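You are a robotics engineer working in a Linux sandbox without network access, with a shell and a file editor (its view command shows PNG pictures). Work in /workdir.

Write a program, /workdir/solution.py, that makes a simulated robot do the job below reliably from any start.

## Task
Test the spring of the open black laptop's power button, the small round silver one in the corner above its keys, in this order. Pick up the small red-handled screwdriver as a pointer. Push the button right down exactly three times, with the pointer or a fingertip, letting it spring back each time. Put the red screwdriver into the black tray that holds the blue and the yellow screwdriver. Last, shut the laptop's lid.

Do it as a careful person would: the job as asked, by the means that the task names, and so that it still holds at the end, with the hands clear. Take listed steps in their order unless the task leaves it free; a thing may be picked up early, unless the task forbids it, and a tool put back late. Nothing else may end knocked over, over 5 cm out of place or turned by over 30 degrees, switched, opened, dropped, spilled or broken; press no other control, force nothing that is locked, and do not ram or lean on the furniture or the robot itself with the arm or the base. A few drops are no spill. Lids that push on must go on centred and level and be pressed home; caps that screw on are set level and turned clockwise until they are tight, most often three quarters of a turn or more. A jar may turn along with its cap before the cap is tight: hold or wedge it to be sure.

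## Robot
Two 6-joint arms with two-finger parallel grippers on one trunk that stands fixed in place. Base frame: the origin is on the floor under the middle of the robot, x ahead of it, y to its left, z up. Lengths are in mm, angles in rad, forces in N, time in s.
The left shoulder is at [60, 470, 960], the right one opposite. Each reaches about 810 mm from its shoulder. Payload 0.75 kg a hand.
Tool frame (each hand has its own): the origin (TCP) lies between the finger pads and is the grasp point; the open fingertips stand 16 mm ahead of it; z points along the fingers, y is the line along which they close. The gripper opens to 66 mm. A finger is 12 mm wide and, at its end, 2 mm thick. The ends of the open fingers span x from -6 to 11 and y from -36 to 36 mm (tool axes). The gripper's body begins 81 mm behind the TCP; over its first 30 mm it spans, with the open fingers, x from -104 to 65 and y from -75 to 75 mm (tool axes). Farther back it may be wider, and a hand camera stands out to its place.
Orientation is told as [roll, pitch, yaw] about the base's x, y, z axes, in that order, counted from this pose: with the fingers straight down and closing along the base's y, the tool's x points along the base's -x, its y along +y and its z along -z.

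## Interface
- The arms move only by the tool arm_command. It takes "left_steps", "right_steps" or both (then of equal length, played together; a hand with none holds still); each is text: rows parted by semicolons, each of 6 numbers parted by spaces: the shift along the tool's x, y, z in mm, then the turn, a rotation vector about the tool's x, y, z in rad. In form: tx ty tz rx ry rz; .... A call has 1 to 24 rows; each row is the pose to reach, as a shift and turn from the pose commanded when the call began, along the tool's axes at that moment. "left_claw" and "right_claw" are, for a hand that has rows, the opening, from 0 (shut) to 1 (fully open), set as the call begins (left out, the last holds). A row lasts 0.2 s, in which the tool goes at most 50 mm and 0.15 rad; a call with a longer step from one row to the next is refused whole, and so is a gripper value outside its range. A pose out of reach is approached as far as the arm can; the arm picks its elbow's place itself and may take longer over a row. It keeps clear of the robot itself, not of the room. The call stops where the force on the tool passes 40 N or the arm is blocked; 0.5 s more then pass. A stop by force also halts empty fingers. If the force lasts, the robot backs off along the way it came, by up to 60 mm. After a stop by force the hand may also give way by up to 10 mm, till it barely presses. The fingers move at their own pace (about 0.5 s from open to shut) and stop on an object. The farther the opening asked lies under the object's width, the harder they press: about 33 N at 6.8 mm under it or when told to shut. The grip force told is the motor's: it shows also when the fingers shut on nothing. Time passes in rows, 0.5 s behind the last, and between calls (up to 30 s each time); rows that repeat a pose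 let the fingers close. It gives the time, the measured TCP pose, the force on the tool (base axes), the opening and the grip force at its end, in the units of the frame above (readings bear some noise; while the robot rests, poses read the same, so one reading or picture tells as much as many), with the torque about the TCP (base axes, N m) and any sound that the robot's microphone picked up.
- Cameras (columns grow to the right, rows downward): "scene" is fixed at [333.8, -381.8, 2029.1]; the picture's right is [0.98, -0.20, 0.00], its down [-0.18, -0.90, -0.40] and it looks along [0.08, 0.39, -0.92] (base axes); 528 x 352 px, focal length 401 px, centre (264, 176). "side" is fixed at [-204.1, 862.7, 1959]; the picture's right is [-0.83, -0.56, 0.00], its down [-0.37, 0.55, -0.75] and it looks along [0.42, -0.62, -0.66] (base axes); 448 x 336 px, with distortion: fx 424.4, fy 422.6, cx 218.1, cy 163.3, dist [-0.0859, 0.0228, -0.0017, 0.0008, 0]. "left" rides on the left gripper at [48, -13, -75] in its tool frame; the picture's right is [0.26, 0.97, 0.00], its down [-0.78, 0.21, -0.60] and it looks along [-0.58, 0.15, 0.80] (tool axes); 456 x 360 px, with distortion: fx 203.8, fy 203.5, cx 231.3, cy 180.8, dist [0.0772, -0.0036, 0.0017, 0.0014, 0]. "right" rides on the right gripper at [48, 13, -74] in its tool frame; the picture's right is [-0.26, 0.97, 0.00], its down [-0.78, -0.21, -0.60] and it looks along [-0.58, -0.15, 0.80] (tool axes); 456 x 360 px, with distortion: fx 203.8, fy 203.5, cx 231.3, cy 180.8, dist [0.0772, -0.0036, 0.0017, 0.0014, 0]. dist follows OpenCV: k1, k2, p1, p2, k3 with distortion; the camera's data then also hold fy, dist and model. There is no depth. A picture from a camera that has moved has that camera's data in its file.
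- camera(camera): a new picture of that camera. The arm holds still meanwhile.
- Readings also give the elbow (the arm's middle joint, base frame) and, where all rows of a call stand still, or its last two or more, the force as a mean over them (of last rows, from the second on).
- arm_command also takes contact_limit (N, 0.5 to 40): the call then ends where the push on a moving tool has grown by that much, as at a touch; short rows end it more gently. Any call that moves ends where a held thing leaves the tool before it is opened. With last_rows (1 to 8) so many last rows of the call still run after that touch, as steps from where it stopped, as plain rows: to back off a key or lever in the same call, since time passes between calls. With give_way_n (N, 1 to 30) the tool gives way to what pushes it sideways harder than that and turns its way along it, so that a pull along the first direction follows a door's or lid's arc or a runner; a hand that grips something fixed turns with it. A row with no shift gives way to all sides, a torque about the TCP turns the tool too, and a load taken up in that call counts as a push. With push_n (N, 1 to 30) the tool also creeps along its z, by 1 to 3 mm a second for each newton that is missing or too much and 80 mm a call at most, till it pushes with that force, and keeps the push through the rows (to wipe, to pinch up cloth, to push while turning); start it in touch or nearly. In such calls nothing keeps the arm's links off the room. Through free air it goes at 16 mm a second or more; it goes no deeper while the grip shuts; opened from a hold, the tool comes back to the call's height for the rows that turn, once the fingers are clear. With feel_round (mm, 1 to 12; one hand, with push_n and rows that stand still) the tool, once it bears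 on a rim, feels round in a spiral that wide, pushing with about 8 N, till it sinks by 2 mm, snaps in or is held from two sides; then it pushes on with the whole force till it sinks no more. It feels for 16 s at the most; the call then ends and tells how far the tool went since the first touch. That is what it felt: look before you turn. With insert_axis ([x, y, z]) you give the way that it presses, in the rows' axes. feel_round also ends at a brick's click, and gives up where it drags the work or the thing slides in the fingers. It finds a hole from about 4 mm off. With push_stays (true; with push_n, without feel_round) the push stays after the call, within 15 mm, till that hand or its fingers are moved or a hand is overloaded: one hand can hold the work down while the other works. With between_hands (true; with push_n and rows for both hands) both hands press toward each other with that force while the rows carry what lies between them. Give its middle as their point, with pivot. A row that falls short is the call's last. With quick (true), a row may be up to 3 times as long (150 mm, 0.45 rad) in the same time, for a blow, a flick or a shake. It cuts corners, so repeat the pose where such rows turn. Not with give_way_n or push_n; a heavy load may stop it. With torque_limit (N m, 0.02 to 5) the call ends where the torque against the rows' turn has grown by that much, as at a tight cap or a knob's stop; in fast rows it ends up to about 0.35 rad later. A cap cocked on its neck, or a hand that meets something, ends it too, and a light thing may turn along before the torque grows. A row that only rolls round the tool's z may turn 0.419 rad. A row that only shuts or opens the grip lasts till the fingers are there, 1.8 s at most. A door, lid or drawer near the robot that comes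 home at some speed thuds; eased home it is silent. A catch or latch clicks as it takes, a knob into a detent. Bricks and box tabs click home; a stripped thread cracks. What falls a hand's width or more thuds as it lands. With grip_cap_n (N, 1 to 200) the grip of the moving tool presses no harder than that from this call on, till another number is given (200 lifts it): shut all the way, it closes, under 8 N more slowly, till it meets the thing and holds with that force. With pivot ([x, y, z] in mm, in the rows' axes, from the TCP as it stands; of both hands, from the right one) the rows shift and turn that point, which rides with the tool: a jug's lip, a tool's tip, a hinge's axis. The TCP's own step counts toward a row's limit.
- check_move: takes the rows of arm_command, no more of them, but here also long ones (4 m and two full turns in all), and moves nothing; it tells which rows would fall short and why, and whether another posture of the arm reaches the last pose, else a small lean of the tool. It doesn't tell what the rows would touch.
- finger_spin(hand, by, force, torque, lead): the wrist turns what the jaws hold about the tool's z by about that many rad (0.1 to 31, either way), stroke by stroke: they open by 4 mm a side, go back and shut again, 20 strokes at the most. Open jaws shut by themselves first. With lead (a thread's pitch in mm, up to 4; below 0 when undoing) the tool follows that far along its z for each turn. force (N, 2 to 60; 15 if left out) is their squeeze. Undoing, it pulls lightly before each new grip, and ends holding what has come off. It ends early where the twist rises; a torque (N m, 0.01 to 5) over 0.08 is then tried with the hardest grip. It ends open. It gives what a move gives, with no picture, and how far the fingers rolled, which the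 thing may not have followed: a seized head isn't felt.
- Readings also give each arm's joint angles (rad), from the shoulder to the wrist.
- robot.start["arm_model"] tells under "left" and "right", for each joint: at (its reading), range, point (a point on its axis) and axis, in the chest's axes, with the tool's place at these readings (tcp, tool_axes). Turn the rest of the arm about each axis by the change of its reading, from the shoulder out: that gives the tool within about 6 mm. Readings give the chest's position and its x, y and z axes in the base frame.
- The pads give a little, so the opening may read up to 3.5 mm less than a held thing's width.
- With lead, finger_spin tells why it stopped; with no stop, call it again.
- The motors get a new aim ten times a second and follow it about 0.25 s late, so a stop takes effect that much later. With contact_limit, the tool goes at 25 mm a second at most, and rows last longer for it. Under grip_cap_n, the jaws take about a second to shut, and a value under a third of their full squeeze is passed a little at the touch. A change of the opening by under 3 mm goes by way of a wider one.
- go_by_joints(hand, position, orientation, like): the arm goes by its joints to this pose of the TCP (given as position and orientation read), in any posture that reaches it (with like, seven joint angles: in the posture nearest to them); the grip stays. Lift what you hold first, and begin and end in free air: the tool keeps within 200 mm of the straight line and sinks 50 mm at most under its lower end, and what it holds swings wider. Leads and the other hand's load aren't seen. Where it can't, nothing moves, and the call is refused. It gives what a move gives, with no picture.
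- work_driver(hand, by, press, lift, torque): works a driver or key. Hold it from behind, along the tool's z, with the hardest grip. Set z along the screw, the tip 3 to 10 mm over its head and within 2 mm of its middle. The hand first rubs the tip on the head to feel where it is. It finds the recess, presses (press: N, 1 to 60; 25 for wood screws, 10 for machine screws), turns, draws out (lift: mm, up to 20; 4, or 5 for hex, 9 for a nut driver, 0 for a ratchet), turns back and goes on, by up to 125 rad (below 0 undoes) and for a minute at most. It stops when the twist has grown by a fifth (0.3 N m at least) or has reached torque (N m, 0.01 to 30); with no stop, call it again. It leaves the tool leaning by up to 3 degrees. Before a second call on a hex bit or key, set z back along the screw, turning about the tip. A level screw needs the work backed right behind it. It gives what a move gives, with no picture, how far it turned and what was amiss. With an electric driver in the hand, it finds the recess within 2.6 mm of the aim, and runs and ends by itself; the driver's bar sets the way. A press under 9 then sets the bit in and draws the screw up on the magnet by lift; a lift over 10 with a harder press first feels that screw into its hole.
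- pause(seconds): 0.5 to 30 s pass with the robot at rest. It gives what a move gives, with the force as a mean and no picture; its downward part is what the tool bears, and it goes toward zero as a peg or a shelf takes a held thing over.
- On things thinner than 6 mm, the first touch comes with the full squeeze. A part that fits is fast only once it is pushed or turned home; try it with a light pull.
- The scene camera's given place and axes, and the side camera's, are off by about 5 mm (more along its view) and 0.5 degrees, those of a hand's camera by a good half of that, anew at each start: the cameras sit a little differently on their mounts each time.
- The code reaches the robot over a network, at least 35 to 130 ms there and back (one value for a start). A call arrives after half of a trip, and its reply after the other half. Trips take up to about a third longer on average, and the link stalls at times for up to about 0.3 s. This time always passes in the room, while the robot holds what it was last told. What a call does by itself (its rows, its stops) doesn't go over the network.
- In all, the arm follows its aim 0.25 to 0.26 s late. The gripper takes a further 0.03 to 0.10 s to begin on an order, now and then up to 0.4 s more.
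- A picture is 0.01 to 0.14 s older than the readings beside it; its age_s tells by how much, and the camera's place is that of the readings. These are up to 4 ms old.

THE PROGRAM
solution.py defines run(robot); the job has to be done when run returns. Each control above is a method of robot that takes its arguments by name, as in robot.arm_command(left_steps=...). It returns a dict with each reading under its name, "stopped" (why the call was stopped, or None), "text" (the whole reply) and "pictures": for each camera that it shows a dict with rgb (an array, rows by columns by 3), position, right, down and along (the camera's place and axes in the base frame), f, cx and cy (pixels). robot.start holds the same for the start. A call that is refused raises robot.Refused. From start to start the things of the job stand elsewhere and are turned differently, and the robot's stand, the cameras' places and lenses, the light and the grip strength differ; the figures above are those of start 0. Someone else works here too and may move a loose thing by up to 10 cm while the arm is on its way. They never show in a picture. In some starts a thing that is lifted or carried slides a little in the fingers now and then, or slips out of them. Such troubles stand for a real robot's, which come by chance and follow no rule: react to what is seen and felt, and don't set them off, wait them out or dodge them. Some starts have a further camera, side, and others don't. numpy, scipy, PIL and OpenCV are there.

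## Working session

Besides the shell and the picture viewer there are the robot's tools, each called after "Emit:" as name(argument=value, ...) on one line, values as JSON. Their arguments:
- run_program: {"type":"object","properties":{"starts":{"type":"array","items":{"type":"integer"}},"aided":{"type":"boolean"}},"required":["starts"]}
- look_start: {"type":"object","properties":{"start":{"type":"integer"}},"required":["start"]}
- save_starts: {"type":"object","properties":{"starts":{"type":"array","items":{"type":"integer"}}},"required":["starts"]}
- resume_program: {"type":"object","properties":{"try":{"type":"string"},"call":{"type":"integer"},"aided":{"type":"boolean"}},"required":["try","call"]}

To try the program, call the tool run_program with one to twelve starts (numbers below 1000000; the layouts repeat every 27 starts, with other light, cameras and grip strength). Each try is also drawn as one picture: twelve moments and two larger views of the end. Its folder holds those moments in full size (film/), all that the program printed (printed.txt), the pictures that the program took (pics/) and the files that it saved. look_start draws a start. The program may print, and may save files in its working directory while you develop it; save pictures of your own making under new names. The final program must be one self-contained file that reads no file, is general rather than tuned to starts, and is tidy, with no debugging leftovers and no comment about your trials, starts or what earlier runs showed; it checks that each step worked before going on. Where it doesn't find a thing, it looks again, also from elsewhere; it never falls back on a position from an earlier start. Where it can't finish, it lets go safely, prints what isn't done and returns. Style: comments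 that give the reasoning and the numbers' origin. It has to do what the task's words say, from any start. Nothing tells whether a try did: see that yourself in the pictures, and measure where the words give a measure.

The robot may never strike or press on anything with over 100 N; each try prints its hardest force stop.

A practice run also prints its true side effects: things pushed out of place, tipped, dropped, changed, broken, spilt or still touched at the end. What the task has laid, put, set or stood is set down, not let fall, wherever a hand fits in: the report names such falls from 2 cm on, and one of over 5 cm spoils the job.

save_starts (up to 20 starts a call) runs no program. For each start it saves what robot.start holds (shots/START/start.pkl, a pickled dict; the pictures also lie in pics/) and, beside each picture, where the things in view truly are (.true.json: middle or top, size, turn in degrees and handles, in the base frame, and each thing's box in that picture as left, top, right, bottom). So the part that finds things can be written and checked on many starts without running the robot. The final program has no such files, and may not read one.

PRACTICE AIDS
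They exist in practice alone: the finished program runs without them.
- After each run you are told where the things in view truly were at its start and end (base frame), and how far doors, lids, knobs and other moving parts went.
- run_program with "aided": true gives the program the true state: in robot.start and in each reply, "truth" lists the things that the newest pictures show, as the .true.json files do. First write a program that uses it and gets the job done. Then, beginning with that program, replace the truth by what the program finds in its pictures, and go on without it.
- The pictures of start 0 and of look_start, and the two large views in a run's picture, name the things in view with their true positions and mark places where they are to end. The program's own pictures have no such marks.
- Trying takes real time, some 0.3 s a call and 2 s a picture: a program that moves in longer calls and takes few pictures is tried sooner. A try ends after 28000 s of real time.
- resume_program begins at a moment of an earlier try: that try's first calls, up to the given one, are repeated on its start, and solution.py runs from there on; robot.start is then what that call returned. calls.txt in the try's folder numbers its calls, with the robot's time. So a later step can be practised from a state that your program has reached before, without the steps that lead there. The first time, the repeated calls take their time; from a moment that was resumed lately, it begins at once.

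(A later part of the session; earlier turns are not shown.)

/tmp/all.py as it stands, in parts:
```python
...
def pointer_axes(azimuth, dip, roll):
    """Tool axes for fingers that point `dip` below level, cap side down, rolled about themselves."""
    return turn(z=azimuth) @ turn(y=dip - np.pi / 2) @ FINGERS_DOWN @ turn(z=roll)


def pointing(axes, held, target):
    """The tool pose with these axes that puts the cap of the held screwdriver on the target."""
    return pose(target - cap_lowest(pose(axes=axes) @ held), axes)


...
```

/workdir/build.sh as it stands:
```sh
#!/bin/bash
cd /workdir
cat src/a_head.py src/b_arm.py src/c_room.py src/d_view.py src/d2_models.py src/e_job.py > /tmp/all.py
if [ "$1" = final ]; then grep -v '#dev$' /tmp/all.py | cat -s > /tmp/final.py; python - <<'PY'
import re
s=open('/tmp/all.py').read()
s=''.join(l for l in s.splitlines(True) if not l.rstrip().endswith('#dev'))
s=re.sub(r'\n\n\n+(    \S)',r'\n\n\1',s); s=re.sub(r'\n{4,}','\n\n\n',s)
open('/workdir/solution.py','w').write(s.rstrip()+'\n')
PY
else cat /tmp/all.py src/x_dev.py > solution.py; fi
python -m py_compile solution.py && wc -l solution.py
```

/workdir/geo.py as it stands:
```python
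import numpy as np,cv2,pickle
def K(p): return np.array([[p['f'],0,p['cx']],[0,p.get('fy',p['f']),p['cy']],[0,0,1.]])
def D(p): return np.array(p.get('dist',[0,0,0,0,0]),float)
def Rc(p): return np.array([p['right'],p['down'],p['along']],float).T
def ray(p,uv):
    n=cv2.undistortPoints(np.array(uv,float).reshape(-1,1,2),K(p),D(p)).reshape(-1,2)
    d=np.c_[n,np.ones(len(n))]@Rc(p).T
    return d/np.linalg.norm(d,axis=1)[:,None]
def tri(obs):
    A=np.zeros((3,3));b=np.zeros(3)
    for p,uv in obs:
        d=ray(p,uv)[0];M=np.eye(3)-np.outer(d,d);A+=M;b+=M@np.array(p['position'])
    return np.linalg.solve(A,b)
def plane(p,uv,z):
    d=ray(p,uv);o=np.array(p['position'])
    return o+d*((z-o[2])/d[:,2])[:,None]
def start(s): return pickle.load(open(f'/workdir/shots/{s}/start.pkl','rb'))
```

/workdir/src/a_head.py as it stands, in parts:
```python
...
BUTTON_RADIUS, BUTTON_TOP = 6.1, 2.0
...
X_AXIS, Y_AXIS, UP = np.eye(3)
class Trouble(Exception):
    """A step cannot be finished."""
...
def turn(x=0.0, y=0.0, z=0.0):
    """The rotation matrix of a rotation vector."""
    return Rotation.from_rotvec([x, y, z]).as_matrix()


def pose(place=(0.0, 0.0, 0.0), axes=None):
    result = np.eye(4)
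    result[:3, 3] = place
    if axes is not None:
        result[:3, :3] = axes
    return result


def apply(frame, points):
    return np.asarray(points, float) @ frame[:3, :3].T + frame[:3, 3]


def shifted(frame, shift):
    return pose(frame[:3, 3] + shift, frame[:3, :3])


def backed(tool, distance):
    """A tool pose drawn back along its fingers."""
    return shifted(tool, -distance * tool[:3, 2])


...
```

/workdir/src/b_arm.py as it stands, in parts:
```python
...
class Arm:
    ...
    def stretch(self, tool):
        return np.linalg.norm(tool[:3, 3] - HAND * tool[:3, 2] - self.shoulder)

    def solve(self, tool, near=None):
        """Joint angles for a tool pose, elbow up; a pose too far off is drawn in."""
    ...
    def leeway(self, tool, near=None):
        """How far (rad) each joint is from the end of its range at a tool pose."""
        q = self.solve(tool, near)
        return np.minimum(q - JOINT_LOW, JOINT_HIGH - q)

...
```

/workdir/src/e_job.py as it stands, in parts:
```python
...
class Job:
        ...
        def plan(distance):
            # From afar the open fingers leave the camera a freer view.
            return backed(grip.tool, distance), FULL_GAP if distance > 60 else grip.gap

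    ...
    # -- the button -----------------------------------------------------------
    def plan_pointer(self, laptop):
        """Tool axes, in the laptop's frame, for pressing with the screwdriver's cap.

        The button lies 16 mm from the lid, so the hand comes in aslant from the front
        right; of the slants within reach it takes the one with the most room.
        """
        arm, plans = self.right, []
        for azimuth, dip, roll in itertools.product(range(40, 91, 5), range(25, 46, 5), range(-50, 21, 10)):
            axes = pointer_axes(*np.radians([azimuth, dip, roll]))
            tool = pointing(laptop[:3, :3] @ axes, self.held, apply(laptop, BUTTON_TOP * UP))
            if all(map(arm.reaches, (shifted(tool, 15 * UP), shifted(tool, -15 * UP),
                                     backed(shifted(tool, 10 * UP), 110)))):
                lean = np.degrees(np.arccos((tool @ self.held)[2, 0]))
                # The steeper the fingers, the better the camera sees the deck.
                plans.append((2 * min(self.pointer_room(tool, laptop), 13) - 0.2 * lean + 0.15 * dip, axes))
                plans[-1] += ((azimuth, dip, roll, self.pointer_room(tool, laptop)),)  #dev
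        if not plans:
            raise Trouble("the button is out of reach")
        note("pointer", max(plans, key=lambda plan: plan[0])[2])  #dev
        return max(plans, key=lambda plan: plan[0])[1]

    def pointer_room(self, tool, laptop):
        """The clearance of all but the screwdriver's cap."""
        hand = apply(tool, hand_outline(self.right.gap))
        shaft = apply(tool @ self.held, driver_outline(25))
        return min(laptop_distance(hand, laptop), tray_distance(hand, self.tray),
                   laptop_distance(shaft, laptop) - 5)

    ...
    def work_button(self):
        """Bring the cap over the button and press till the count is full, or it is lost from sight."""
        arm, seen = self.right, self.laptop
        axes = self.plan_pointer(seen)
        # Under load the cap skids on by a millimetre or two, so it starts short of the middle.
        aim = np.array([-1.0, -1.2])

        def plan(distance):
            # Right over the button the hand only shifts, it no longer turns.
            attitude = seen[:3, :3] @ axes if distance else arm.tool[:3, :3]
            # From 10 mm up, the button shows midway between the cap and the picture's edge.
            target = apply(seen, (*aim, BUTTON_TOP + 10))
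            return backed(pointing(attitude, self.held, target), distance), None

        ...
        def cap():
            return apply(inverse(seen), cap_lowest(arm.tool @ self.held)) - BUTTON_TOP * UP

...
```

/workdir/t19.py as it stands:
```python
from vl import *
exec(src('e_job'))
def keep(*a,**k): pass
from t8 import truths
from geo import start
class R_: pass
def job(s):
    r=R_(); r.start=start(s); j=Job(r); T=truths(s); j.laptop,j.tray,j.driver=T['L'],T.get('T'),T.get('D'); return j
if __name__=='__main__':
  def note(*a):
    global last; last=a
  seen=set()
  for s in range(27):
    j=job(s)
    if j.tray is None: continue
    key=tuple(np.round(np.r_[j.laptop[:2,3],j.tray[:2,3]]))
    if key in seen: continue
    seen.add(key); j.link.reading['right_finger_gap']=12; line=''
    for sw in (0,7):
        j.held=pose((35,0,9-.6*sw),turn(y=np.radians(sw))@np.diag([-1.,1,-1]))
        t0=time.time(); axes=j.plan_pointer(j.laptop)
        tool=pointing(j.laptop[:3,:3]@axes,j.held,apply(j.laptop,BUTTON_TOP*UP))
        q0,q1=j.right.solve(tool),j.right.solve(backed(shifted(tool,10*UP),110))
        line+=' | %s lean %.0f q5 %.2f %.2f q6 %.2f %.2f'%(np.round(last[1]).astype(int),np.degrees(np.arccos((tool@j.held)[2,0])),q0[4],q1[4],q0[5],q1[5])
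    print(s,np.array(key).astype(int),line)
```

```bash
cd /workdir && export OMP_NUM_THREADS=1 OPENBLAS_NUM_THREADS=1 && python t19.py; cat dev/slip1.py; cat vl.py; cat tr.py; ls runs runs/020*
```

```text
0 [ 529   76  544 -124]  | [ 60  25 -40  13] lean 46 q5 0.29 0.33 q6 -1.98 -2.37 | [ 60  30 -50  12] lean 61 q5 0.36 0.34 q6 -1.74 -2.04
1 [ 479  -74  482 -241]  | [ 60  30 -30   9] lean 41 q5 0.40 0.51 q6 -2.44 -2.25 | [ 60  25 -30   9] lean 43 q5 0.46 0.55 q6 -2.74 -2.58
2 [ 479  -24  436 -208]  | [ 60  25 -40  13] lean 46 q5 0.37 0.44 q6 -2.88 -2.76 | [ 60  30 -50  12] lean 61 q5 0.30 0.38 q6 -2.70 -2.56
3 [ 479  -74  469 -250]  | [ 60  30 -50  14] lean 56 q5 0.39 0.49 q6 -2.86 -2.64 | [ 60  30 -50  12] lean 61 q5 0.38 0.48 q6 -2.87 -2.65
4 [ 529  -24  532 -191]  | [ 55  25 -40  10] lean 46 q5 0.30 0.38 q6 -2.71 -2.70 | [ 60  25 -40  10] lean 50 q5 0.40 0.49 q6 -2.61 -2.63
6 [ 479   26  482 -141]  | [ 65  30 -30   7] lean 41 q5 0.37 0.45 q6 -2.02 -2.05 | [ 65  25 -30   7] lean 43 q5 0.38 0.47 q6 -2.40 -2.43
7 [ 429  -74  432 -241]  | [ 60  30 -30   9] lean 41 q5 0.35 0.43 q6 -2.66 -2.29 | [ 60  30 -30   8] lean 47 q5 0.35 0.42 q6 -2.66 -2.30
8 [ 529  -74  497 -279]  | [ 60  25 -40  13] lean 46 q5 0.49 0.60 q6 -2.74 -2.67 | [ 55  30 -50  12] lean 61 q5 0.33 0.42 q6 -2.67 -2.56
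10 [529  76 532 -91]  | [ 45  35 -50  12] lean 58 q5 0.42 0.34 q6 -0.73 -0.67 | [ 60  25 -40  10] lean 50 q5 0.29 0.32 q6 -1.95 -2.37
11 [ 529  -74  532 -241]  | [ 55  25 -40  10] lean 46 q5 0.40 0.48 q6 -2.83 -2.73 | [ 55  30 -50  12] lean 61 q5 0.33 0.42 q6 -2.67 -2.56
12 [ 429  -24  419 -282]  | [ 70  30 -50  10] lean 56 q5 0.44 0.56 q6 -2.82 -2.65 | [ 65  25 -30   7] lean 43 q5 0.42 0.50 q6 -2.78 -2.60
13 [ 479  -74  452 -270]  | [ 60  30 -50  14] lean 56 q5 0.39 0.49 q6 -2.87 -2.65 | [ 60  30 -50  12] lean 61 q5 0.38 0.48 q6 -2.87 -2.65
14 [ 529   76  509 -101]  | [ 60  25 -40  13] lean 46 q5 0.29 0.33 q6 -1.98 -2.38 | [ 60  30 -50  12] lean 61 q5 0.36 0.34 q6 -1.74 -2.05
15 [ 429  -74  422 -285]  | [ 60  30 -30   9] lean 41 q5 0.35 0.43 q6 -2.66 -2.29 | [ 60  30 -30   8] lean 47 q5 0.35 0.42 q6 -2.66 -2.30
17 [ 479  -74  441 -272]  | [ 60  30 -50  14] lean 56 q5 0.39 0.49 q6 -2.87 -2.65 | [ 60  30 -50  12] lean 61 q5 0.38 0.48 q6 -2.87 -2.65
18 [ 429  -74  428 -251]  | [ 60  30 -30   9] lean 41 q5 0.35 0.43 q6 -2.66 -2.29 | [ 60  30 -30   8] lean 47 q5 0.35 0.42 q6 -2.66 -2.30
19 [ 429 -124  432 -291]  | [ 60  30 -30   9] lean 41 q5 0.44 0.56 q6 -2.70 -2.33 | [ 60  30 -30   8] lean 47 q5 0.44 0.55 q6 -2.71 -2.34
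20 [ 529  -24  520 -213]  | [ 60  25 -40  13] lean 46 q5 0.40 0.50 q6 -2.61 -2.62 | [ 60  30 -50  12] lean 61 q5 0.37 0.46 q6 -2.45 -2.47
21 [ 529  -74  482 -260]  | [ 60  25 -40  13] lean 46 q5 0.49 0.60 q6 -2.74 -2.67 | [ 55  30 -50  12] lean 61 q5 0.33 0.42 q6 -2.67 -2.56
22 [ 429  -74  376 -261]  | [ 60  30 -30   9] lean 41 q5 0.35 0.43 q6 -2.66 -2.29 | [ 60  30 -30   8] lean 47 q5 0.35 0.42 q6 -2.66 -2.30
23 [ 479  -24  437 -187]  | [ 60  30 -30   9] lean 41 q5 0.32 0.41 q6 -2.27 -2.15 | [ 60  25 -30   8] lean 43 q5 0.37 0.45 q6 -2.66 -2.56
24 [ 479  -74  454 -326]  | [ 60  30 -50  14] lean 56 q5 0.39 0.49 q6 -2.86 -2.64 | [ 60  30 -50  12] lean 61 q5 0.38 0.48 q6 -2.87 -2.65
25 [ 479  -74  481 -252]  | [ 60  30 -50  13] lean 56 q5 0.39 0.49 q6 -2.87 -2.64 | [ 60  30 -50  12] lean 61 q5 0.38 0.48 q6 -2.87 -2.65
26 [ 429  -24  442 -205]  | [ 70  30 -50  10] lean 56 q5 0.44 0.56 q6 -2.82 -2.65 | [ 65  25 -30   7] lean 43 q5 0.42 0.50 q6 -2.78 -2.60

def run(robot):
    robot.start.setdefault("arm_model", ARM_MODEL)
    robot.start.setdefault("pictures", {})
    L=Spy(robot)
    job=Job(L); arm=job.right
    arm.stroke(2); arm.aim=arm.joints
    job.held=pose((32.5,-0.7,8),FINGERS_DOWN); arm.holding=True
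    try:
        for k in range(10):
            job.look()
            arm.move(shifted(arm.tool,12*UP),step=4)
            note(k,arm.tool[:3,3],arm.gap)
        for k in range(3):
            for s in (-1,1):
                arm.move(shifted(arm.tool,s*90*UP),step=25)
                job.look()
                note(k,arm.tool[:3,3],arm.gap)
    except Slipped: note("slipped",arm.tool[:3,3])
    pickle.dump(LOG, open("log.pkl", "wb"))
import glob,pickle,sys,time
def src(*names): return ''.join(open(f'/workdir/src/{f}.py').read() for f in names)
exec(src('a_head','b_arm','c_room','d_view','d2_models'))
def note(*a): pass
from mont import mont
np.set_printoptions(precision=2,suppress=True,linewidth=200)
def load(run): return pickle.load(open(glob.glob(f'/workdir/runs/{run}/log.pkl')[0],'rb'))
def items(pattern,tags):
    for f in sorted(glob.glob(f'/workdir/runs/{pattern}/log.pkl')):
        L=pickle.load(open(f,'rb'));name=f.split('/')[-2].replace('_start',':')
        for k,(n,kw,o) in enumerate(L):
            for t,d in o.get('kept',[]):
                if t in tags: yield f'{name}:{k}',t,d,list(o['pictures'].values())[0],o
def bright(p,g=.65): return np.ascontiguousarray((255*(p['rgb']/255.)**g).astype(np.uint8))
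def label(i,t): cv2.putText(i,t,(4,16),0,.5,(0,0,0),3);cv2.putText(i,t,(4,16),0,.5,(0,255,0),1);return i
def overlay(p,v,model,frame,sc=2,box=None,g=.65,grain=1,mid=True,im=None):
    if im is None:
        im=bright(p,g); im[v.hidden>0]//=2
        im=cv2.resize(im,None,fx=sc,fy=sc,interpolation=cv2.INTER_CUBIC)
    c=Cues(v,model,frame,grain)
    for w,m,k,hi,lo,_ in c.pairs:
        near=np.linalg.norm(hi-lo,axis=1).mean()<2.2*c.step*np.linalg.norm(hi-c.eye,axis=1).mean() and mid
        for pts,col in ([((hi+lo)/2,(0,255,0))] if near else [(hi,(255,0,255)),(lo,(0,200,255))]):
            u,w_=v.pixels(frame[None],pts)
            for a,b in zip(u[0],w_[0]):
                if a!=-99: cv2.circle(im,(int(((a+.5)*sc-.5)*8),int(((b+.5)*sc-.5)*8)),8,col,-1,cv2.LINE_AA,3)
    if box is not None: im=np.ascontiguousarray(im[int(box[1]*sc):int(box[3]*sc),int(box[0]*sc):int(box[2]*sc)])
    return im
def dpose(a,b):
    d=inverse(a)@b; return np.r_[d[:3,3],np.degrees(Rotation.from_matrix(d[:3,:3]).as_rotvec())]
# true movements of things per call, from aided logs
import sys,glob,pickle,numpy as np
for f in sorted(glob.glob(f'/workdir/runs/{sys.argv[1]}/log.pkl')):
    L=pickle.load(open(f,'rb')); known=[]; out=[]
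    for k,(n,kw,o) in enumerate(L):
        if n not in('camera','start'): continue
        for t in o.get('truth') or []:
            if 'centre' not in t: continue
            c=np.array(t['centre']); same=[e for e in known if e['name']==t['name']]
            if t['name']=='precision screwdriver' and len(same)>=3 or t['name'] in('screwdriver tray','laptop lid') and same:
                e=min(same,key=lambda e:np.linalg.norm(e['c']-c)+(0 if not e.get('red') else 0))
                if t['name']=='precision screwdriver':
                    red=[e for e in same if e.get('red')]
                    if red and np.linalg.norm(e['c']-c)>15: e=red[0]
                d=c-e['c']
                if np.abs(d).max()>1.5 and not(e.get('red') and c[2]>895): out.append('%d:%s %s'%(k,'RED' if e.get('red') else t['name'].split()[-1][:6],np.round(d).astype(int))); e['c']=c
            elif not any(np.linalg.norm(e['c']-c)<15 for e in same): known.append(dict(name=t['name'],c=c,red=t['name']=='precision screwdriver' and c[2]<888.5))
    print(f.split('/')[-2],'; '.join(out))
runs:
003_start0
004_start9
005_start36
006_start36
007_start1
007_start41
008_start10
008_start14
009_start9
010_start10
010_start9
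011_start10
011_start9
012_start0
012_start12
012_start19
012_start20
012_start22
012_start26
012_start4
012_start5
013_start5
014_start4
015_start19
015_start5
016_start0
016_start2
016_start5
016_start9
017_start5
018_start0
018_start16
018_start26
018_start3
018_start5
018_start9
019_start26
020_start0
020_start16
020_start6
020_start7
020_start8
020_start9

runs/020_start0:
calls.txt
film
film.png
log.pkl
notes.txt
pics
printed.txt
solution.py

runs/020_start16:
calls.txt
film
film.png
log.pkl
notes.txt
pics
printed.txt
solution.py

runs/020_start6:
calls.txt
film
film.png
log.pkl
notes.txt
pics
printed.txt
solution.py

runs/020_start7:
calls.txt
film
film.png
log.pkl
notes.txt
pics
printed.txt
solution.py

runs/020_start8:
calls.txt
film
film.png
log.pkl
notes.txt
pics
printed.txt
solution.py

runs/020_start9:
calls.txt
film
film.png
log.pkl
notes.txt
pics
printed.txt
solution.py
```

```bash
cd /workdir && export OMP_NUM_THREADS=1 OPENBLAS_NUM_THREADS=1 && cat > t20.py <<'E'
from t19 import *
for s in (0,1,2,3,7,10,12,19):
    j=job(s); j.link.reading['right_finger_gap']=12; arm=j.right; laptop=j.laptop
    sw=3
    j.held=pose((35,0,9-.6*sw),turn(y=np.radians(sw))@np.diag([-1.,1,-1]))
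    out=[]
    for azimuth, dip, roll in itertools.product(range(30, 91, 5), range(20, 51, 5), range(-50, 21, 10)):
        axes = pointer_axes(*np.radians([azimuth, dip, roll]))
        tool = pointing(laptop[:3, :3] @ axes, j.held, apply(laptop, BUTTON_TOP * UP))
        ts=(shifted(tool, 15 * UP), shifted(tool, -15 * UP),backed(shifted(tool, 10 * UP), 110))
        if all(map(arm.reaches, ts)):
            q=np.array([arm.solve(t) for t in ts])
            room=j.pointer_room(tool,laptop)
            if room>5: out.append((azimuth,dip,roll,room,np.degrees(np.arccos((tool @ j.held)[2, 0])),q[:,4].min(),np.abs(q[:,5]).max(),np.abs(q[:,3]).max(), arm.stretch(tool)))
    print('start',s,laptop[:2,3],j.tray[:2,3])
    out.sort(key=lambda o:o[4])
    for o in out[:14]: print('   az %d dip %d roll %d room %.1f lean %.0f q5 %.2f q6 %.2f q4 %.2f stretch %.0f'%o)
E
python t20.py
```

```text
start 0 [529.4  76.3] [ 544. -124.]
   az 60 dip 20 roll -20 room 6.0 lean 30 q5 0.30 q6 2.43 q4 1.92 stretch 541
   az 65 dip 20 roll -20 room 6.1 lean 30 q5 0.41 q6 2.31 q4 1.74 stretch 546
   az 60 dip 25 roll -20 room 5.5 lean 34 q5 0.30 q6 1.96 q4 1.45 stretch 552
   az 65 dip 25 roll -20 room 5.2 lean 34 q5 0.41 q6 1.96 q4 1.40 stretch 556
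   az 60 dip 20 roll -30 room 9.8 lean 37 q5 0.29 q6 2.64 q4 1.95 stretch 539
   az 65 dip 20 roll -30 room 8.6 lean 37 q5 0.40 q6 2.51 q4 1.77 stretch 544
   az 70 dip 20 roll -30 room 6.3 lean 37 q5 0.51 q6 2.43 q4 1.64 stretch 551
   az 60 dip 25 roll -30 room 9.3 lean 40 q5 0.29 q6 2.16 q4 1.48 stretch 550
   az 65 dip 25 roll -30 room 7.6 lean 40 q5 0.40 q6 2.15 q4 1.42 stretch 554
   az 70 dip 25 roll -30 room 5.6 lean 40 q5 0.51 q6 2.15 q4 1.36 stretch 560
   az 60 dip 30 roll -30 room 8.3 lean 44 q5 0.37 q6 1.66 q4 0.98 stretch 562
   az 65 dip 30 roll -30 room 5.8 lean 44 q5 0.46 q6 1.78 q4 1.05 stretch 565
   az 60 dip 20 roll -40 room 12.5 lean 45 q5 0.28 q6 2.85 q4 1.99 stretch 537
   az 65 dip 20 roll -40 room 12.1 lean 45 q5 0.39 q6 2.72 q4 1.80 stretch 542
start 1 [479.4 -73.7] [ 482. -241.]
   az 60 dip 25 roll -20 room 5.5 lean 34 q5 0.45 q6 2.62 q4 2.01 stretch 416
   az 65 dip 25 roll -20 room 5.1 lean 34 q5 0.55 q6 2.53 q4 1.85 stretch 424
   az 55 dip 25 roll -30 room 7.8 lean 40 q5 0.36 q6 2.96 q4 2.24 stretch 409
   az 60 dip 25 roll -30 room 8.1 lean 40 q5 0.45 q6 2.82 q4 2.04 stretch 414
   az 65 dip 25 roll -30 room 6.1 lean 40 q5 0.54 q6 2.73 q4 1.88 stretch 420
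   az 55 dip 30 roll -30 room 7.2 lean 44 q5 0.29 q6 2.64 q4 1.93 stretch 421
   az 60 dip 30 roll -30 room 8.3 lean 44 q5 0.39 q6 2.54 q4 1.76 stretch 426
   az 65 dip 30 roll -30 room 5.8 lean 44 q5 0.49 q6 2.49 q4 1.64 stretch 432
   az 60 dip 35 roll -30 room 5.8 lean 47 q5 0.37 q6 2.18 q4 1.40 stretch 439
   az 50 dip 20 roll -50 room 6.7 lean 54 q5 0.42 q6 2.72 q4 2.73 stretch 391
   az 55 dip 20 roll -50 room 7.9 lean 54 q5 0.47 q6 2.92 q4 2.49 stretch 393
   az 60 dip 30 roll -50 room 8.7 lean 58 q5 0.38 q6 2.97 q4 1.85 stretch 418
   az 65 dip 30 roll -50 room 6.8 lean 58 q5 0.48 q6 2.90 q4 1.71 stretch 423
   az 70 dip 30 roll -50 room 5.4 lean 58 q5 0.58 q6 2.86 q4 1.60 stretch 430
start 2 [479.4 -23.7] [ 436. -208.]
   az 60 dip 20 roll -20 room 6.0 lean 30 q5 0.44 q6 2.80 q4 2.24 stretch 437
   az 65 dip 20 roll -20 room 6.1 lean 30 q5 0.53 q6 2.67 q4 2.06 stretch 443
   az 60 dip 25 roll -20 room 5.5 lean 34 q5 0.36 q6 2.55 q4 2.00 stretch 447
   az 65 dip 25 roll -20 room 5.2 lean 34 q5 0.46 q6 2.44 q4 1.83 stretch 453
   az 65 dip 20 roll -30 room 8.6 lean 37 q5 0.52 q6 2.87 q4 2.08 stretch 441
   az 70 dip 20 roll -30 room 6.3 lean 37 q5 0.61 q6 2.77 q4 1.93 stretch 448
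   az 60 dip 25 roll -30 room 9.3 lean 40 q5 0.36 q6 2.76 q4 2.04 stretch 445
   az 65 dip 25 roll -30 room 7.6 lean 40 q5 0.45 q6 2.64 q4 1.86 stretch 451
   az 70 dip 25 roll -30 room 5.6 lean 40 q5 0.55 q6 2.57 q4 1.73 stretch 458
   az 60 dip 30 roll -30 room 8.3 lean 44 q5 0.32 q6 2.39 q4 1.67 stretch 457
   az 65 dip 30 roll -30 room 5.8 lean 44 q5 0.42 q6 2.34 q4 1.56 stretch 462
   az 70 dip 20 roll -40 room 8.3 lean 45 q5 0.61 q6 2.97 q4 1.95 stretch 445
   az 60 dip 35 roll -30 room 5.8 lean 47 q5 0.31 q6 1.92 q4 1.20 stretch 471
   az 60 dip 25 roll -40 room 12.7 lean 48 q5 0.35 q6 2.97 q4 2.08 stretch 442
start 3 [479.4 -73.7] [ 469. -250.]
   az 60 dip 20 roll -20 room 6.0 lean 30 q5 0.54 q6 2.82 q4 2.20 stretch 406
   az 60 dip 25 roll -20 room 5.5 lean 34 q5 0.45 q6 2.62 q4 2.01 stretch 417
   az 65 dip 25 roll -20 room 5.2 lean 34 q5 0.55 q6 2.53 q4 1.85 stretch 424
   az 65 dip 20 roll -30 room 8.5 lean 37 q5 0.61 q6 2.91 q4 2.05 stretch 411
   az 70 dip 20 roll -30 room 6.3 lean 37 q5 0.70 q6 2.82 q4 1.91 stretch 420
   az 55 dip 25 roll -30 room 7.8 lean 40 q5 0.36 q6 2.96 q4 2.24 stretch 409
   az 60 dip 25 roll -30 room 9.3 lean 40 q5 0.45 q6 2.82 q4 2.04 stretch 414
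   az 65 dip 25 roll -30 room 7.6 lean 40 q5 0.54 q6 2.73 q4 1.88 stretch 421
   az 70 dip 25 roll -30 room 5.6 lean 40 q5 0.63 q6 2.66 q4 1.74 stretch 429
   az 55 dip 30 roll -30 room 7.2 lean 44 q5 0.29 q6 2.64 q4 1.93 stretch 421
   az 60 dip 30 roll -30 room 8.3 lean 44 q5 0.39 q6 2.54 q4 1.76 stretch 426
   az 65 dip 30 roll -30 room 5.8 lean 44 q5 0.49 q6 2.49 q4 1.64 stretch 432
   az 75 dip 20 roll -40 room 6.4 lean 45 q5 0.78 q6 2.96 q4 1.80 stretch 426
   az 60 dip 35 roll -30 room 5.8 lean 47 q5 0.37 q6 2.18 q4 1.40 stretch 439
start 7 [429.4 -73.7] [ 432. -241.]
   az 60 dip 25 roll -20 room 5.5 lean 34 q5 0.42 q6 2.83 q4 2.24 stretch 377
   az 65 dip 25 roll -20 room 5.1 lean 34 q5 0.50 q6 2.71 q4 2.05 stretch 384
   az 65 dip 25 roll -30 room 6.1 lean 40 q5 0.50 q6 2.90 q4 2.08 stretch 381
   az 60 dip 30 roll -30 room 8.3 lean 44 q5 0.33 q6 2.78 q4 2.03 stretch 388
   az 65 dip 30 roll -30 room 5.8 lean 44 q5 0.43 q6 2.67 q4 1.85 stretch 392
   az 60 dip 35 roll -30 room 5.8 lean 47 q5 0.30 q6 2.38 q4 1.64 stretch 401
   az 35 dip 25 roll -40 room 5.4 lean 48 q5 0.35 q6 1.96 q4 2.50 stretch 376
   az 40 dip 25 roll -40 room 5.6 lean 48 q5 0.28 q6 2.17 q4 2.79 stretch 372
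   az 55 dip 20 roll -50 room 7.9 lean 54 q5 0.48 q6 2.77 q4 2.70 stretch 356
   az 60 dip 20 roll -50 room 5.9 lean 54 q5 0.53 q6 2.94 q4 2.49 stretch 359
   az 60 dip 35 roll -50 room 8.1 lean 60 q5 0.28 q6 2.83 q4 1.74 stretch 394
   az 65 dip 35 roll -50 room 6.9 lean 60 q5 0.38 q6 2.78 q4 1.62 stretch 398
   az 70 dip 35 roll -50 room 5.5 lean 60 q5 0.47 q6 2.76 q4 1.52 stretch 403
start 10 [529.4  76.3] [532. -91.]
   az 60 dip 25 roll -20 room 5.5 lean 34 q5 0.30 q6 1.97 q4 1.46 stretch 551
   az 65 dip 25 roll -20 room 5.1 lean 34 q5 0.41 q6 1.96 q4 1.40 stretch 556
   az 60 dip 20 roll -30 room 5.1 lean 37 q5 0.29 q6 2.64 q4 1.95 stretch 539
   az 60 dip 25 roll -30 room 8.1 lean 40 q5 0.29 q6 2.16 q4 1.48 stretch 549
   az 65 dip 25 roll -30 room 6.1 lean 40 q5 0.40 q6 2.15 q4 1.42 stretch 554
   az 60 dip 30 roll -30 room 8.3 lean 44 q5 0.37 q6 1.66 q4 0.99 stretch 561
   az 65 dip 30 roll -30 room 5.8 lean 44 q5 0.46 q6 1.78 q4 1.05 stretch 565
   az 60 dip 20 roll -40 room 5.2 lean 45 q5 0.28 q6 2.85 q4 1.99 stretch 537
   az 55 dip 35 roll -30 room 6.7 lean 47 q5 0.41 q6 1.07 q4 0.46 stretch 573
   az 60 dip 35 roll -30 room 5.8 lean 47 q5 0.48 q6 1.31 q4 0.64 stretch 575
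   az 60 dip 25 roll -40 room 7.7 lean 48 q5 0.28 q6 2.37 q4 1.52 stretch 547
   az 60 dip 30 roll -50 room 8.7 lean 58 q5 0.33 q6 2.05 q4 1.03 stretch 556
   az 65 dip 30 roll -50 room 6.8 lean 58 q5 0.42 q6 2.17 q4 1.10 stretch 558
   az 70 dip 30 roll -50 room 5.4 lean 58 q5 0.52 q6 2.25 q4 1.11 stretch 563
start 12 [429.4 -23.7] [ 419. -282.]
   az 65 dip 20 roll -20 room 6.1 lean 30 q5 0.50 q6 2.86 q4 2.27 stretch 406
   az 60 dip 25 roll -20 room 5.5 lean 34 q5 0.33 q6 2.81 q4 2.29 stretch 411
   az 65 dip 25 roll -20 room 5.2 lean 34 q5 0.41 q6 2.66 q4 2.07 stretch 416
   az 70 dip 20 roll -30 room 6.3 lean 37 q5 0.58 q6 2.94 q4 2.11 stretch 410
   az 65 dip 25 roll -30 room 7.6 lean 40 q5 0.41 q6 2.86 q4 2.11 stretch 414
   az 70 dip 25 roll -30 room 5.6 lean 40 q5 0.50 q6 2.75 q4 1.93 stretch 420
   az 65 dip 30 roll -30 room 5.8 lean 44 q5 0.35 q6 2.56 q4 1.81 stretch 426
   az 55 dip 20 roll -40 room 9.0 lean 45 q5 0.39 q6 2.84 q4 2.79 stretch 395
   az 35 dip 25 roll -40 room 5.4 lean 48 q5 0.35 q6 1.72 q4 2.23 stretch 417
   az 70 dip 25 roll -40 room 6.9 lean 48 q5 0.50 q6 2.96 q4 1.96 stretch 416
   az 60 dip 20 roll -50 room 8.4 lean 54 q5 0.44 q6 2.85 q4 2.58 stretch 394
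   az 75 dip 30 roll -50 room 7.2 lean 58 q5 0.54 q6 2.87 q4 1.63 stretch 430
   az 70 dip 30 roll -50 room 9.5 lean 58 q5 0.44 q6 2.92 q4 1.75 stretch 423
   az 80 dip 30 roll -50 room 5.2 lean 58 q5 0.63 q6 2.83 q4 1.54 stretch 437
start 19 [ 429.4 -123.7] [ 432. -291.]
   az 60 dip 25 roll -20 room 5.5 lean 34 q5 0.52 q6 2.82 q4 2.15 stretch 348
   az 65 dip 25 roll -20 room 5.1 lean 34 q5 0.60 q6 2.72 q4 1.99 stretch 355
   az 65 dip 25 roll -30 room 6.1 lean 40 q5 0.59 q6 2.92 q4 2.01 stretch 352
   az 55 dip 30 roll -30 room 7.2 lean 44 q5 0.33 q6 2.93 q4 2.19 stretch 352
   az 60 dip 30 roll -30 room 8.3 lean 44 q5 0.43 q6 2.81 q4 1.99 stretch 357
   az 65 dip 30 roll -30 room 5.8 lean 44 q5 0.52 q6 2.73 q4 1.83 stretch 363
   az 55 dip 35 roll -30 room 6.7 lean 47 q5 0.28 q6 2.58 q4 1.84 stretch 366
   az 60 dip 35 roll -30 room 5.8 lean 47 q5 0.38 q6 2.51 q4 1.69 stretch 371
   az 35 dip 25 roll -40 room 5.4 lean 48 q5 0.32 q6 2.17 q4 2.75 stretch 338
   az 50 dip 20 roll -50 room 6.7 lean 54 q5 0.52 q6 2.73 q4 2.79 stretch 320
   az 55 dip 20 roll -50 room 7.9 lean 54 q5 0.57 q6 2.91 q4 2.57 stretch 323
   az 60 dip 35 roll -50 room 8.1 lean 60 q5 0.36 q6 2.94 q4 1.78 stretch 362
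   az 65 dip 35 roll -50 room 6.9 lean 60 q5 0.46 q6 2.89 q4 1.65 stretch 367
   az 70 dip 35 roll -50 room 5.5 lean 60 q5 0.55 q6 2.86 q4 1.55 stretch 373
```

```bash
cd /workdir && for r in runs/018_* runs/020_* runs/016_*; do echo $r; grep -E "pointer|pressed|lifted|stroke|top up" $r/notes.txt | grep -vE "stroke [0-9]" | cut -c1-110 | head -24; done 2>/dev/null | head -230
```

```text
runs/018_start0
[24] pointer (60 30 -50 13.60)
[27] pointer (60 30 -50 12.67)
[33] pointer (60 30 -50 12.30)
[35] pointer (60 30 -50 12.22)
[47] pointer (60 30 -50 12.16)
[48] pointer (60 30 -50 11.97)
[60] pointer (60 30 -50 12.55)
[61] pointer (60 30 -50 12.32)
runs/018_start16
[26] pointer (65 30 -50 11.80)
[29] pointer (65 30 -50 10.96)
[38]    stroke [449.6 -55.1 928.1] 1.79 1
[39]    top up [450.1 -54.6 928. ] 5.10 1
[39] pressed 1 [-0.1  1.  -1.3]
[40] lifted 1 [0.4 1.3 8. ]
[43]    stroke [446.7 -57.4 928. ] 3.01 2
[44]    top up [447.1 -57.  928. ] 5.15 2
[44] pressed 2 [-3.6 -2.5 -1.1]
[45] lifted 2 [-3.1 -2.9  8.5]
[48]    stroke [448.6 -54.2 928.1] 1.47 3
[49]    top up [448.9 -53.8 927.9] 5.58 3
[49] pressed 3 [-2.   1.2 -0.9]
[50] lifted 3 [-1.7  1.2  7.9]
runs/018_start26
runs/018_start3
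[25] pointer (60 25 -30 13.31)
[30] pointer (60 30 -50 14.88)
[42] pointer (60 30 -50 14.62)
[44] pointer (65 25 -40 12.01)
[53]    stroke [452.2 -66.6 928. ] 2.75 1
[54]    top up [452.9 -66.2 927.6] 3.80 1
[54] pressed 1 [-0.7  2.1 -0.7]
[55] lifted 1 [ 0.1  1.7 11.4]
[58]    stroke [450.4 -70.5 927.5] 2.71 2
[59]    top up [450.5 -70.6 927.3] 5.67 2
[59] pressed 2 [-3.3 -1.7 -1.6]
[60] lifted 2 [-2.  -1.9 10.6]
[62]    stroke [451.5 -70.3 927.3] 0.92 3
[63]    top up [451.6 -70.2 927.1] 5.27 3
[63] pressed 3 [-2.  -2.3 -1.6]
[64] lifted 3 [-1.7 -2.5  7.5]
runs/018_start5
[23] pointer (60 30 -30 8.04)
[27] pointer (60 30 -30 5.59)
[36]    stroke [470.7 -69.  940.2] 1.86 1
[37]    top up [471.1 -68.2 940.2] 4.22 1
[37] pressed 1 [-0.9 -1.3 -1.2]
[38] lifted 1 [-0.3 -1.3  8. ]
[40]    stroke [472.2 -67.7 940.3] 1.42 2
[41]    top up [472.2 -67.6 940.1] 5.71 2
[41] pressed 2 [ 0.4 -0.1 -1.2]
[42] lifted 2 [0.3 0.2 7.9]
[44]    stroke [471.9 -67.5 940.1] 1.85 3
[45]    top up [472.5 -67.3 940.1] 4.72 3
[45] pressed 3 [ 0.5 -0.4 -1.3]
[46] lifted 3 [0.6 0.1 7.4]
runs/018_start9
[23] pointer (60 35 -50 10.31)
[26] pointer (60 30 -30 9.79)
[35]    stroke [471.2 -65.2 940.4] 1.28 1
[36]    top up [472.6 -64.3 940.1] 3.74 1
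[36] pressed 1 [ 2.  -0.5 -1.4]
[37] lifted 1 [ 1.8 -0.1  8.1]
[40]    stroke [469.3 -66.5 940.4] 3.07 2
[41]    top up [469.5 -66.3 940.2] 5.49 2
[41] pressed 2 [-1.3 -2.4 -1.4]
[42] lifted 2 [-2.2 -1.1  9.8]
[44]    stroke [468.2 -65.8 940.3] 3.80 3
[45]    top up [468.6 -65.5 940.4] 5.11 3
[45] pressed 3 [-1.6 -1.7 -0.8]
[46] lifted 3 [-2.1 -1.9  9.1]
runs/020_start0
[36] pointer (60 30 -50 13.43)
[39] pointer (65 25 -50 12.68)
[50]    stroke [496.3 100.5 927.4] -0.66 0
[51]    stroke [496.3 101.4 927.5] 1.30 0
[52]    stroke [496.5 101.9 927.3] 2.87 0
[53]    stroke [497.  102.3 927.1] 6.79 0
[54]    stroke [497.7 102.7 927.1] 9.44 0
[55] pressed 0 [-1.8  8.5 -1.7]
[57] lifted 0 [-0.6  8.6 12.1]
[60]    stroke [499.3  88.7 927.3] 5.90 1
[60] pressed 1 [-1.5 -5.9 -0.5]
[61] lifted 1 [-0.3 -6.4  8.5]
[63]    stroke [498.7  88.3 927. ] 3.75 2
[64]    top up [498.8  88.3 927. ] 6.06 2
[64] pressed 2 [-2.2 -7.  -0.6]
[66] lifted 2 [-0.2 -7.5 14. ]
[69]    stroke [500.7  90.8 927.2] 2.20 4
[70]    top up [500.8  91.4 926.8] 4.51 4
[70] pressed 4 [-0.4 -3.9 -0.3]
[72] lifted 4 [ 1.5 -4.3 13.5]
runs/020_start16
[28] pointer (65 30 -50 12.07)
[31] pointer (65 30 -50 10.97)
[40]    stroke [448.2 -54.5 927.9] 2.23 1
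[41]    top up [449.1 -53.7 928. ] 4.10 1
[41] pressed 1 [-0.5  0.5 -0.7]
[42] lifted 1 [0.1 0.4 7.8]
[44]    stroke [449.1 -53.5 928. ] 1.84 2
[45]    top up [449.6 -53.  927.9] 5.61 2
[45] pressed 2 [-0.1 -0.  -0.8]
[46] lifted 2 [0.3 0.5 8.4]
[48]    stroke [449.5 -52.3 928. ] 3.61 3
[49]    top up [449.8 -51.9 927.6] 4.31 3
[49] pressed 3 [ 0.   1.3 -0.7]
[50] lifted 3 [0.5 0.6 8.2]
runs/020_start6
[61] pointer (60 35 -30 4.92)
[67] pointer (60 35 -30 5.28)
[76]    stroke [474.3  35.2 941.8] 0.96 0
[77]    stroke [474.3  35.4 941. ] 3.74 1
[78]    top up [474.8  35.7 940.9] 5.00 1
[78] pressed 1 [-1.3  1.6 -1.3]
[80] lifted 1 [-2.1  3.  12.2]
[83]    stroke [475.1  31.5 941.2] 4.13 2
[84]    top up [475.2  31.5 941.1] 5.85 2
[84] pressed 2 [-1.1 -2.7 -1.1]
[86] lifted 2 [-0.5 -3.2 13.7]
[89]    stroke [475.8  32.5 941.2] 2.58 3
[90]    top up [476.2  33.3 940.8] 3.62 3
[90] pressed 3 [-0.2 -1.5 -1.1]
[92] lifted 3 [-0.6  0.4 14. ]
runs/020_start7
[28] pointer (60 30 -30 7.23)
[35] pointer (50 25 -50 11.83)
runs/020_start8
[40] pointer (60 25 -30 12.96)
[64] pointer (60 25 -40 15.10)
[69] pointer (60 25 -40 14.07)
[78]    stroke [499.2 -56.  933.9] 0.83 1
[79]    top up [499.7 -55.6 933.6] 4.71 1
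[79] pressed 1 [-1.5 -1.5 -1.6]
[80] lifted 1 [-0.6 -1.3  7.8]
[82]    stroke [500.  -55.1 933.8] 1.59 2
[83]    top up [500.8 -54.7 933.6] 4.42 2
[83] pressed 2 [-0.2 -0.1 -1.7]
[85] lifted 2 [-0.3 -0.1 11. ]
[87]    stroke [500.7 -54.2 933.8] 1.42 3
[88]    top up [500.8 -54.2 933.5] 6.12 3
[88] pressed 3 [-0.7 -0.8 -1.2]
[89] lifted 3 [-0.3 -0.8  7.7]
runs/020_start9
[23] pointer (60 35 -50 10.53)
[26] pointer (60 30 -30 9.25)
[35]    stroke [471.1 -65.5 940.6] 2.76 1
[36]    top up [471.6 -65.1 940.4] 5.22 1
[36] pressed 1 [ 1.1 -0.2 -1.2]
[37] lifted 1 [ 1.8  0.8 10.1]
[40]    stroke [469.8 -68.6 940. ] 2.85 2
[41]    top up [470.2 -68.3 940.1] 5.19 2
[41] pressed 2 [-1.4 -4.4 -1.3]
[42] lifted 2 [-1.6 -4.2  8.7]
[45]    stroke [470.  -64.6 940.8] 1.44 3
[46]    top up [470.6 -63.9 940.3] 3.75 3
[46] pressed 3 [-0.1  0.4 -1.5]
[47] lifted 3 [0.4 0.7 7.6]
runs/016_start0
[31] pointer (65 25 -40 12.58)
[34] pointer (60 30 -50 14.35)
[41] pointer (60 30 -50 13.95)
[43] pointer (60 30 -50 14.03)
[49] pointer (60 30 -50 13.96)
[51] pointer (60 30 -50 13.93)
[60]    stroke [497.5 100.2 935.1] 2.43 0
[61]    stroke [497.7 101.1 934.5] 3.68 1
[62]    top up [497.6 101.3 934.5] 5.92 1
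[62] pressed 1 [-2.6  1.5 -0.1]
[64] lifted 1 [-2.1  1.2  8.6]
[67]    stroke [497.   99.1 934. ] 5.28 2
[67] pressed 2 [-3.2 -0.4 -0.6]
[69] lifted 2 [-1.4 -1.8  9.8]
[71]    stroke [497.7  99.  934.2] 1.43 3
[72]    top up [497.5  99.4 934.1] 5.21 3
[72] pressed 3 [-2.8  0.2 -0.7]
[74] lifted 3 [-1.3 -0.6 11.8]
runs/016_start2
[21] pointer (60 25 -30 13.78)
[25] pointer (60 25 -30 13.63)
[34]    stroke [470.4 -12.9 951.2] 1.64 1
[35]    top up [471.6 -11.1 950.7] 1.84 1
[35] pressed 1 [ 2.1 -1.  -1.8]
[37] lifted 1 [ 0.6  1.2 11.3]
[40]    stroke [467.7 -12.8 951.1] 4.01 2
[41]    top up [467.8 -12.6 950.8] 5.52 2
[41] pressed 2 [-1.7 -1.9 -1.7]
[42] lifted 2 [-1.5 -1.9 11. ]
[44]    stroke [467.8 -13.4 950.8] 2.81 3
[45]    top up [468.6 -13.2 950.8] 4.88 3
[45] pressed 3 [-0.6 -2.5 -1.6]
[47] lifted 3 [-1.3 -1.  16.3]
runs/016_start5
[22] pointer (60 30 -30 8.39)
[43] pointer (60 30 -30 9.01)
runs/016_start9
[23] pointer (60 30 -30 9.56)
[26] pointer (60 25 -30 10.60)
[35]    stroke [470.3 -67.8 940. ] -0.42 1
[36]    top up [470.6 -67.2 939.9] 4.33 1
[36] pressed 1 [ 0.5 -0.5 -1.8]
[37] lifted 1 [0.6 0.  9.7]
[39]    stroke [470.9 -67.1 940.1] -0.06 2
[40]    top up [471.7 -66.1 939.8] 4.67 2
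[40] pressed 2 [ 1.7  0.9 -1.9]
[41] lifted 2 [0.8 3.1 9.4]
[44]    stroke [467.8 -68.8 940. ] 2.53 3
[45]    top up [468.1 -68.6 939.8] 4.85 3
[45] pressed 3 [-1.7 -2.1 -1.6]
[46] lifted 3 [ 0.2 -2.3  8.5]
```

```bash
cd /workdir && export OMP_NUM_THREADS=1 OPENBLAS_NUM_THREADS=1 && python - <<'E'
from geo import start
s=start(0); print(s['arm_model']['right']['range'])
E
python - <<'E'
import re
p='/workdir/src/e_job.py'; s=open(p).read()
old=s[s.index('    def plan_pointer(self, laptop):'):s.index('    def pointer_room(')]
new='''    def plan_pointer(self, laptop, loyalty=0.0):
        """Tool axes, in the laptop's frame, for pressing with the screwdriver's cap.

        The button lies 16 mm from the lid, so the hand comes in aslant from the front
        right. `loyalty` is the weight given to staying near the arm's present posture.
        """
        arm, plans = self.right, []
        for azimuth, dip, roll in itertools.product(range(40, 86, 3), range(25, 41, 3), range(-50, 1, 5)):
            axes = pointer_axes(*np.radians([azimuth, dip, roll]))
            tool = pointing(laptop[:3, :3] @ axes, self.held, apply(laptop, BUTTON_TOP * UP))
            tools = shifted(tool, 15 * UP), shifted(tool, -15 * UP), backed(shifted(tool, 10 * UP), 110)
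            if not all(map(arm.reaches, tools)):
                continue
            room = self.pointer_room(tool, laptop)
            lean = np.degrees(np.arccos((tool @ self.held)[2, 0]))
            cramped = np.maximum(0, (0.15, 0.3) - np.min([arm.leeway(t)[4:] for t in tools], axis=0))
            # Room counts most. An upright pointer skids less and leaves the keys in sight,
            # steep fingers show the camera more of the deck, and the wrist needs leeway.
            cost = (2 * max(0, 8 - room) + 0.5 * max(0, 12 - room) + 0.25 * lean - 0.15 * dip
                    + cramped @ (20, 15) + loyalty * np.abs(arm.solve(tools[2]) - arm.joints).max())
            plans.append((cost, axes))
            plans[-1] += ((azimuth, dip, roll, room),)  #dev
        if not plans:
            raise Trouble("the button is out of reach")
        note("pointer", min(plans, key=lambda plan: plan[0])[2])  #dev
        return min(plans, key=lambda plan: plan[0])[1]

'''
s=s.replace(old,new)
s=s.replace('''        axes = self.plan_pointer(seen)
        stages =''','''        axes = self.plan_pointer(seen, loyalty=3.0)
        stages =''')
open(p,'w').write(s)
E
time python t19.py
```

```text
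[[-3.05433, 3.05433], [-1.81514, 1.22173], [0.0, 0.0], [0.03491, 3.10669], [-3.05433, 3.05433], [-1.8326, 2.19911], [-3.05433, 3.05433]]
0 [ 529   76  544 -124]  | [ 58  34 -30   8] lean 44 q5 0.47 0.42 q6 -1.09 -1.28 | [ 64  25 -35   8] lean 47 q5 0.38 0.43 q6 -1.92 -2.25
1 [ 479  -74  482 -241]  | [ 61  28 -25   8] lean 37 q5 0.44 0.55 q6 -2.45 -2.28 | [ 61  28 -30   8] lean 45 q5 0.43 0.54 q6 -2.55 -2.38
2 [ 479  -24  436 -208]  | [ 64  25 -30   8] lean 38 q5 0.44 0.55 q6 -2.58 -2.50 | [ 64  25 -30   7] lean 43 q5 0.44 0.54 q6 -2.58 -2.50
3 [ 479  -74  469 -250]  | [ 61  25 -25   8] lean 35 q5 0.48 0.59 q6 -2.62 -2.46 | [ 61  28 -30   8] lean 45 q5 0.43 0.54 q6 -2.55 -2.38
4 [ 529  -24  532 -191]  | [ 61  28 -25   8] lean 37 q5 0.42 0.52 q6 -2.09 -2.12 | [ 61  25 -30   9] lean 43 q5 0.42 0.52 q6 -2.39 -2.41
6 [ 479   26  482 -141]  | [ 61  28 -25   8] lean 37 q5 0.29 0.36 q6 -2.08 -2.11 | [ 64  25 -35   8] lean 47 q5 0.36 0.44 q6 -2.52 -2.54
7 [ 429  -74  432 -241]  | [ 61  31 -30   8] lean 42 q5 0.35 0.45 q6 -2.56 -2.21 | [ 61  28 -30   8] lean 45 q5 0.40 0.47 q6 -2.77 -2.45
8 [ 529  -74  497 -279]  | [ 61  25 -25   8] lean 35 q5 0.51 0.63 q6 -2.42 -2.37 | [ 61  25 -30   9] lean 43 q5 0.51 0.62 q6 -2.52 -2.47
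10 [529  76 532 -91]  | [ 58  34 -30   8] lean 44 q5 0.47 0.42 q6 -1.09 -1.28 | [ 64  25 -35   8] lean 47 q5 0.38 0.43 q6 -1.92 -2.25
11 [ 529  -74  532 -241]  | [ 58  28 -30   9] lean 40 q5 0.42 0.53 q6 -2.38 -2.30 | [ 61  25 -30   9] lean 43 q5 0.51 0.62 q6 -2.52 -2.47
12 [ 429  -24  419 -282]  | [ 61  28 -25   8] lean 37 q5 0.31 0.37 q6 -2.59 -2.32 | [ 61  28 -30   8] lean 45 q5 0.30 0.36 q6 -2.69 -2.43
13 [ 479  -74  452 -270]  | [ 61  25 -25   8] lean 35 q5 0.48 0.59 q6 -2.62 -2.46 | [ 61  28 -30   8] lean 45 q5 0.43 0.54 q6 -2.56 -2.38
14 [ 529   76  509 -101]  | [ 58  34 -30   8] lean 44 q5 0.46 0.42 q6 -1.09 -1.28 | [ 64  25 -35   8] lean 47 q5 0.38 0.43 q6 -1.92 -2.25
15 [ 429  -74  422 -285]  | [ 61  31 -30   8] lean 42 q5 0.35 0.45 q6 -2.56 -2.22 | [ 61  28 -30   8] lean 45 q5 0.40 0.47 q6 -2.77 -2.45
17 [ 479  -74  441 -272]  | [ 61  25 -25   8] lean 35 q5 0.48 0.59 q6 -2.62 -2.46 | [ 61  28 -30   8] lean 45 q5 0.43 0.54 q6 -2.56 -2.38
18 [ 429  -74  428 -251]  | [ 61  31 -30   8] lean 42 q5 0.35 0.45 q6 -2.56 -2.21 | [ 61  28 -30   8] lean 45 q5 0.40 0.47 q6 -2.77 -2.45
19 [ 429 -124  432 -291]  | [ 61  31 -30   8] lean 42 q5 0.44 0.58 q6 -2.63 -2.28 | [ 61  28 -30   8] lean 45 q5 0.49 0.60 q6 -2.79 -2.46
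20 [ 529  -24  520 -213]  | [ 61  25 -25   8] lean 35 q5 0.43 0.53 q6 -2.29 -2.31 | [ 61  25 -30   9] lean 43 q5 0.42 0.52 q6 -2.39 -2.41
21 [ 529  -74  482 -260]  | [ 61  25 -25   8] lean 35 q5 0.51 0.64 q6 -2.42 -2.37 | [ 61  25 -30   9] lean 43 q5 0.51 0.62 q6 -2.52 -2.47
22 [ 429  -74  376 -261]  | [ 61  31 -30   8] lean 42 q5 0.35 0.45 q6 -2.56 -2.22 | [ 61  28 -30   8] lean 45 q5 0.40 0.47 q6 -2.77 -2.45
23 [ 479  -24  437 -187]  | [ 61  28 -25   8] lean 37 q5 0.36 0.45 q6 -2.32 -2.22 | [ 61  28 -30   8] lean 45 q5 0.35 0.44 q6 -2.42 -2.32
24 [ 479  -74  454 -326]  | [ 61  25 -25   8] lean 35 q5 0.48 0.59 q6 -2.62 -2.46 | [ 61  28 -30   8] lean 45 q5 0.43 0.54 q6 -2.55 -2.38
25 [ 479  -74  481 -252]  | [ 61  25 -25   8] lean 35 q5 0.48 0.59 q6 -2.62 -2.46 | [ 61  28 -30   8] lean 45 q5 0.43 0.54 q6 -2.56 -2.38
26 [ 429  -24  442 -205]  | [ 61  28 -25   8] lean 37 q5 0.31 0.37 q6 -2.58 -2.32 | [ 61  28 -30   8] lean 45 q5 0.30 0.36 q6 -2.69 -2.43
real	0m30.790s
user	0m30.734s
sys	0m0.044s
```

```bash
cd /workdir && ./build.sh
```

```text
1434 solution.py
```

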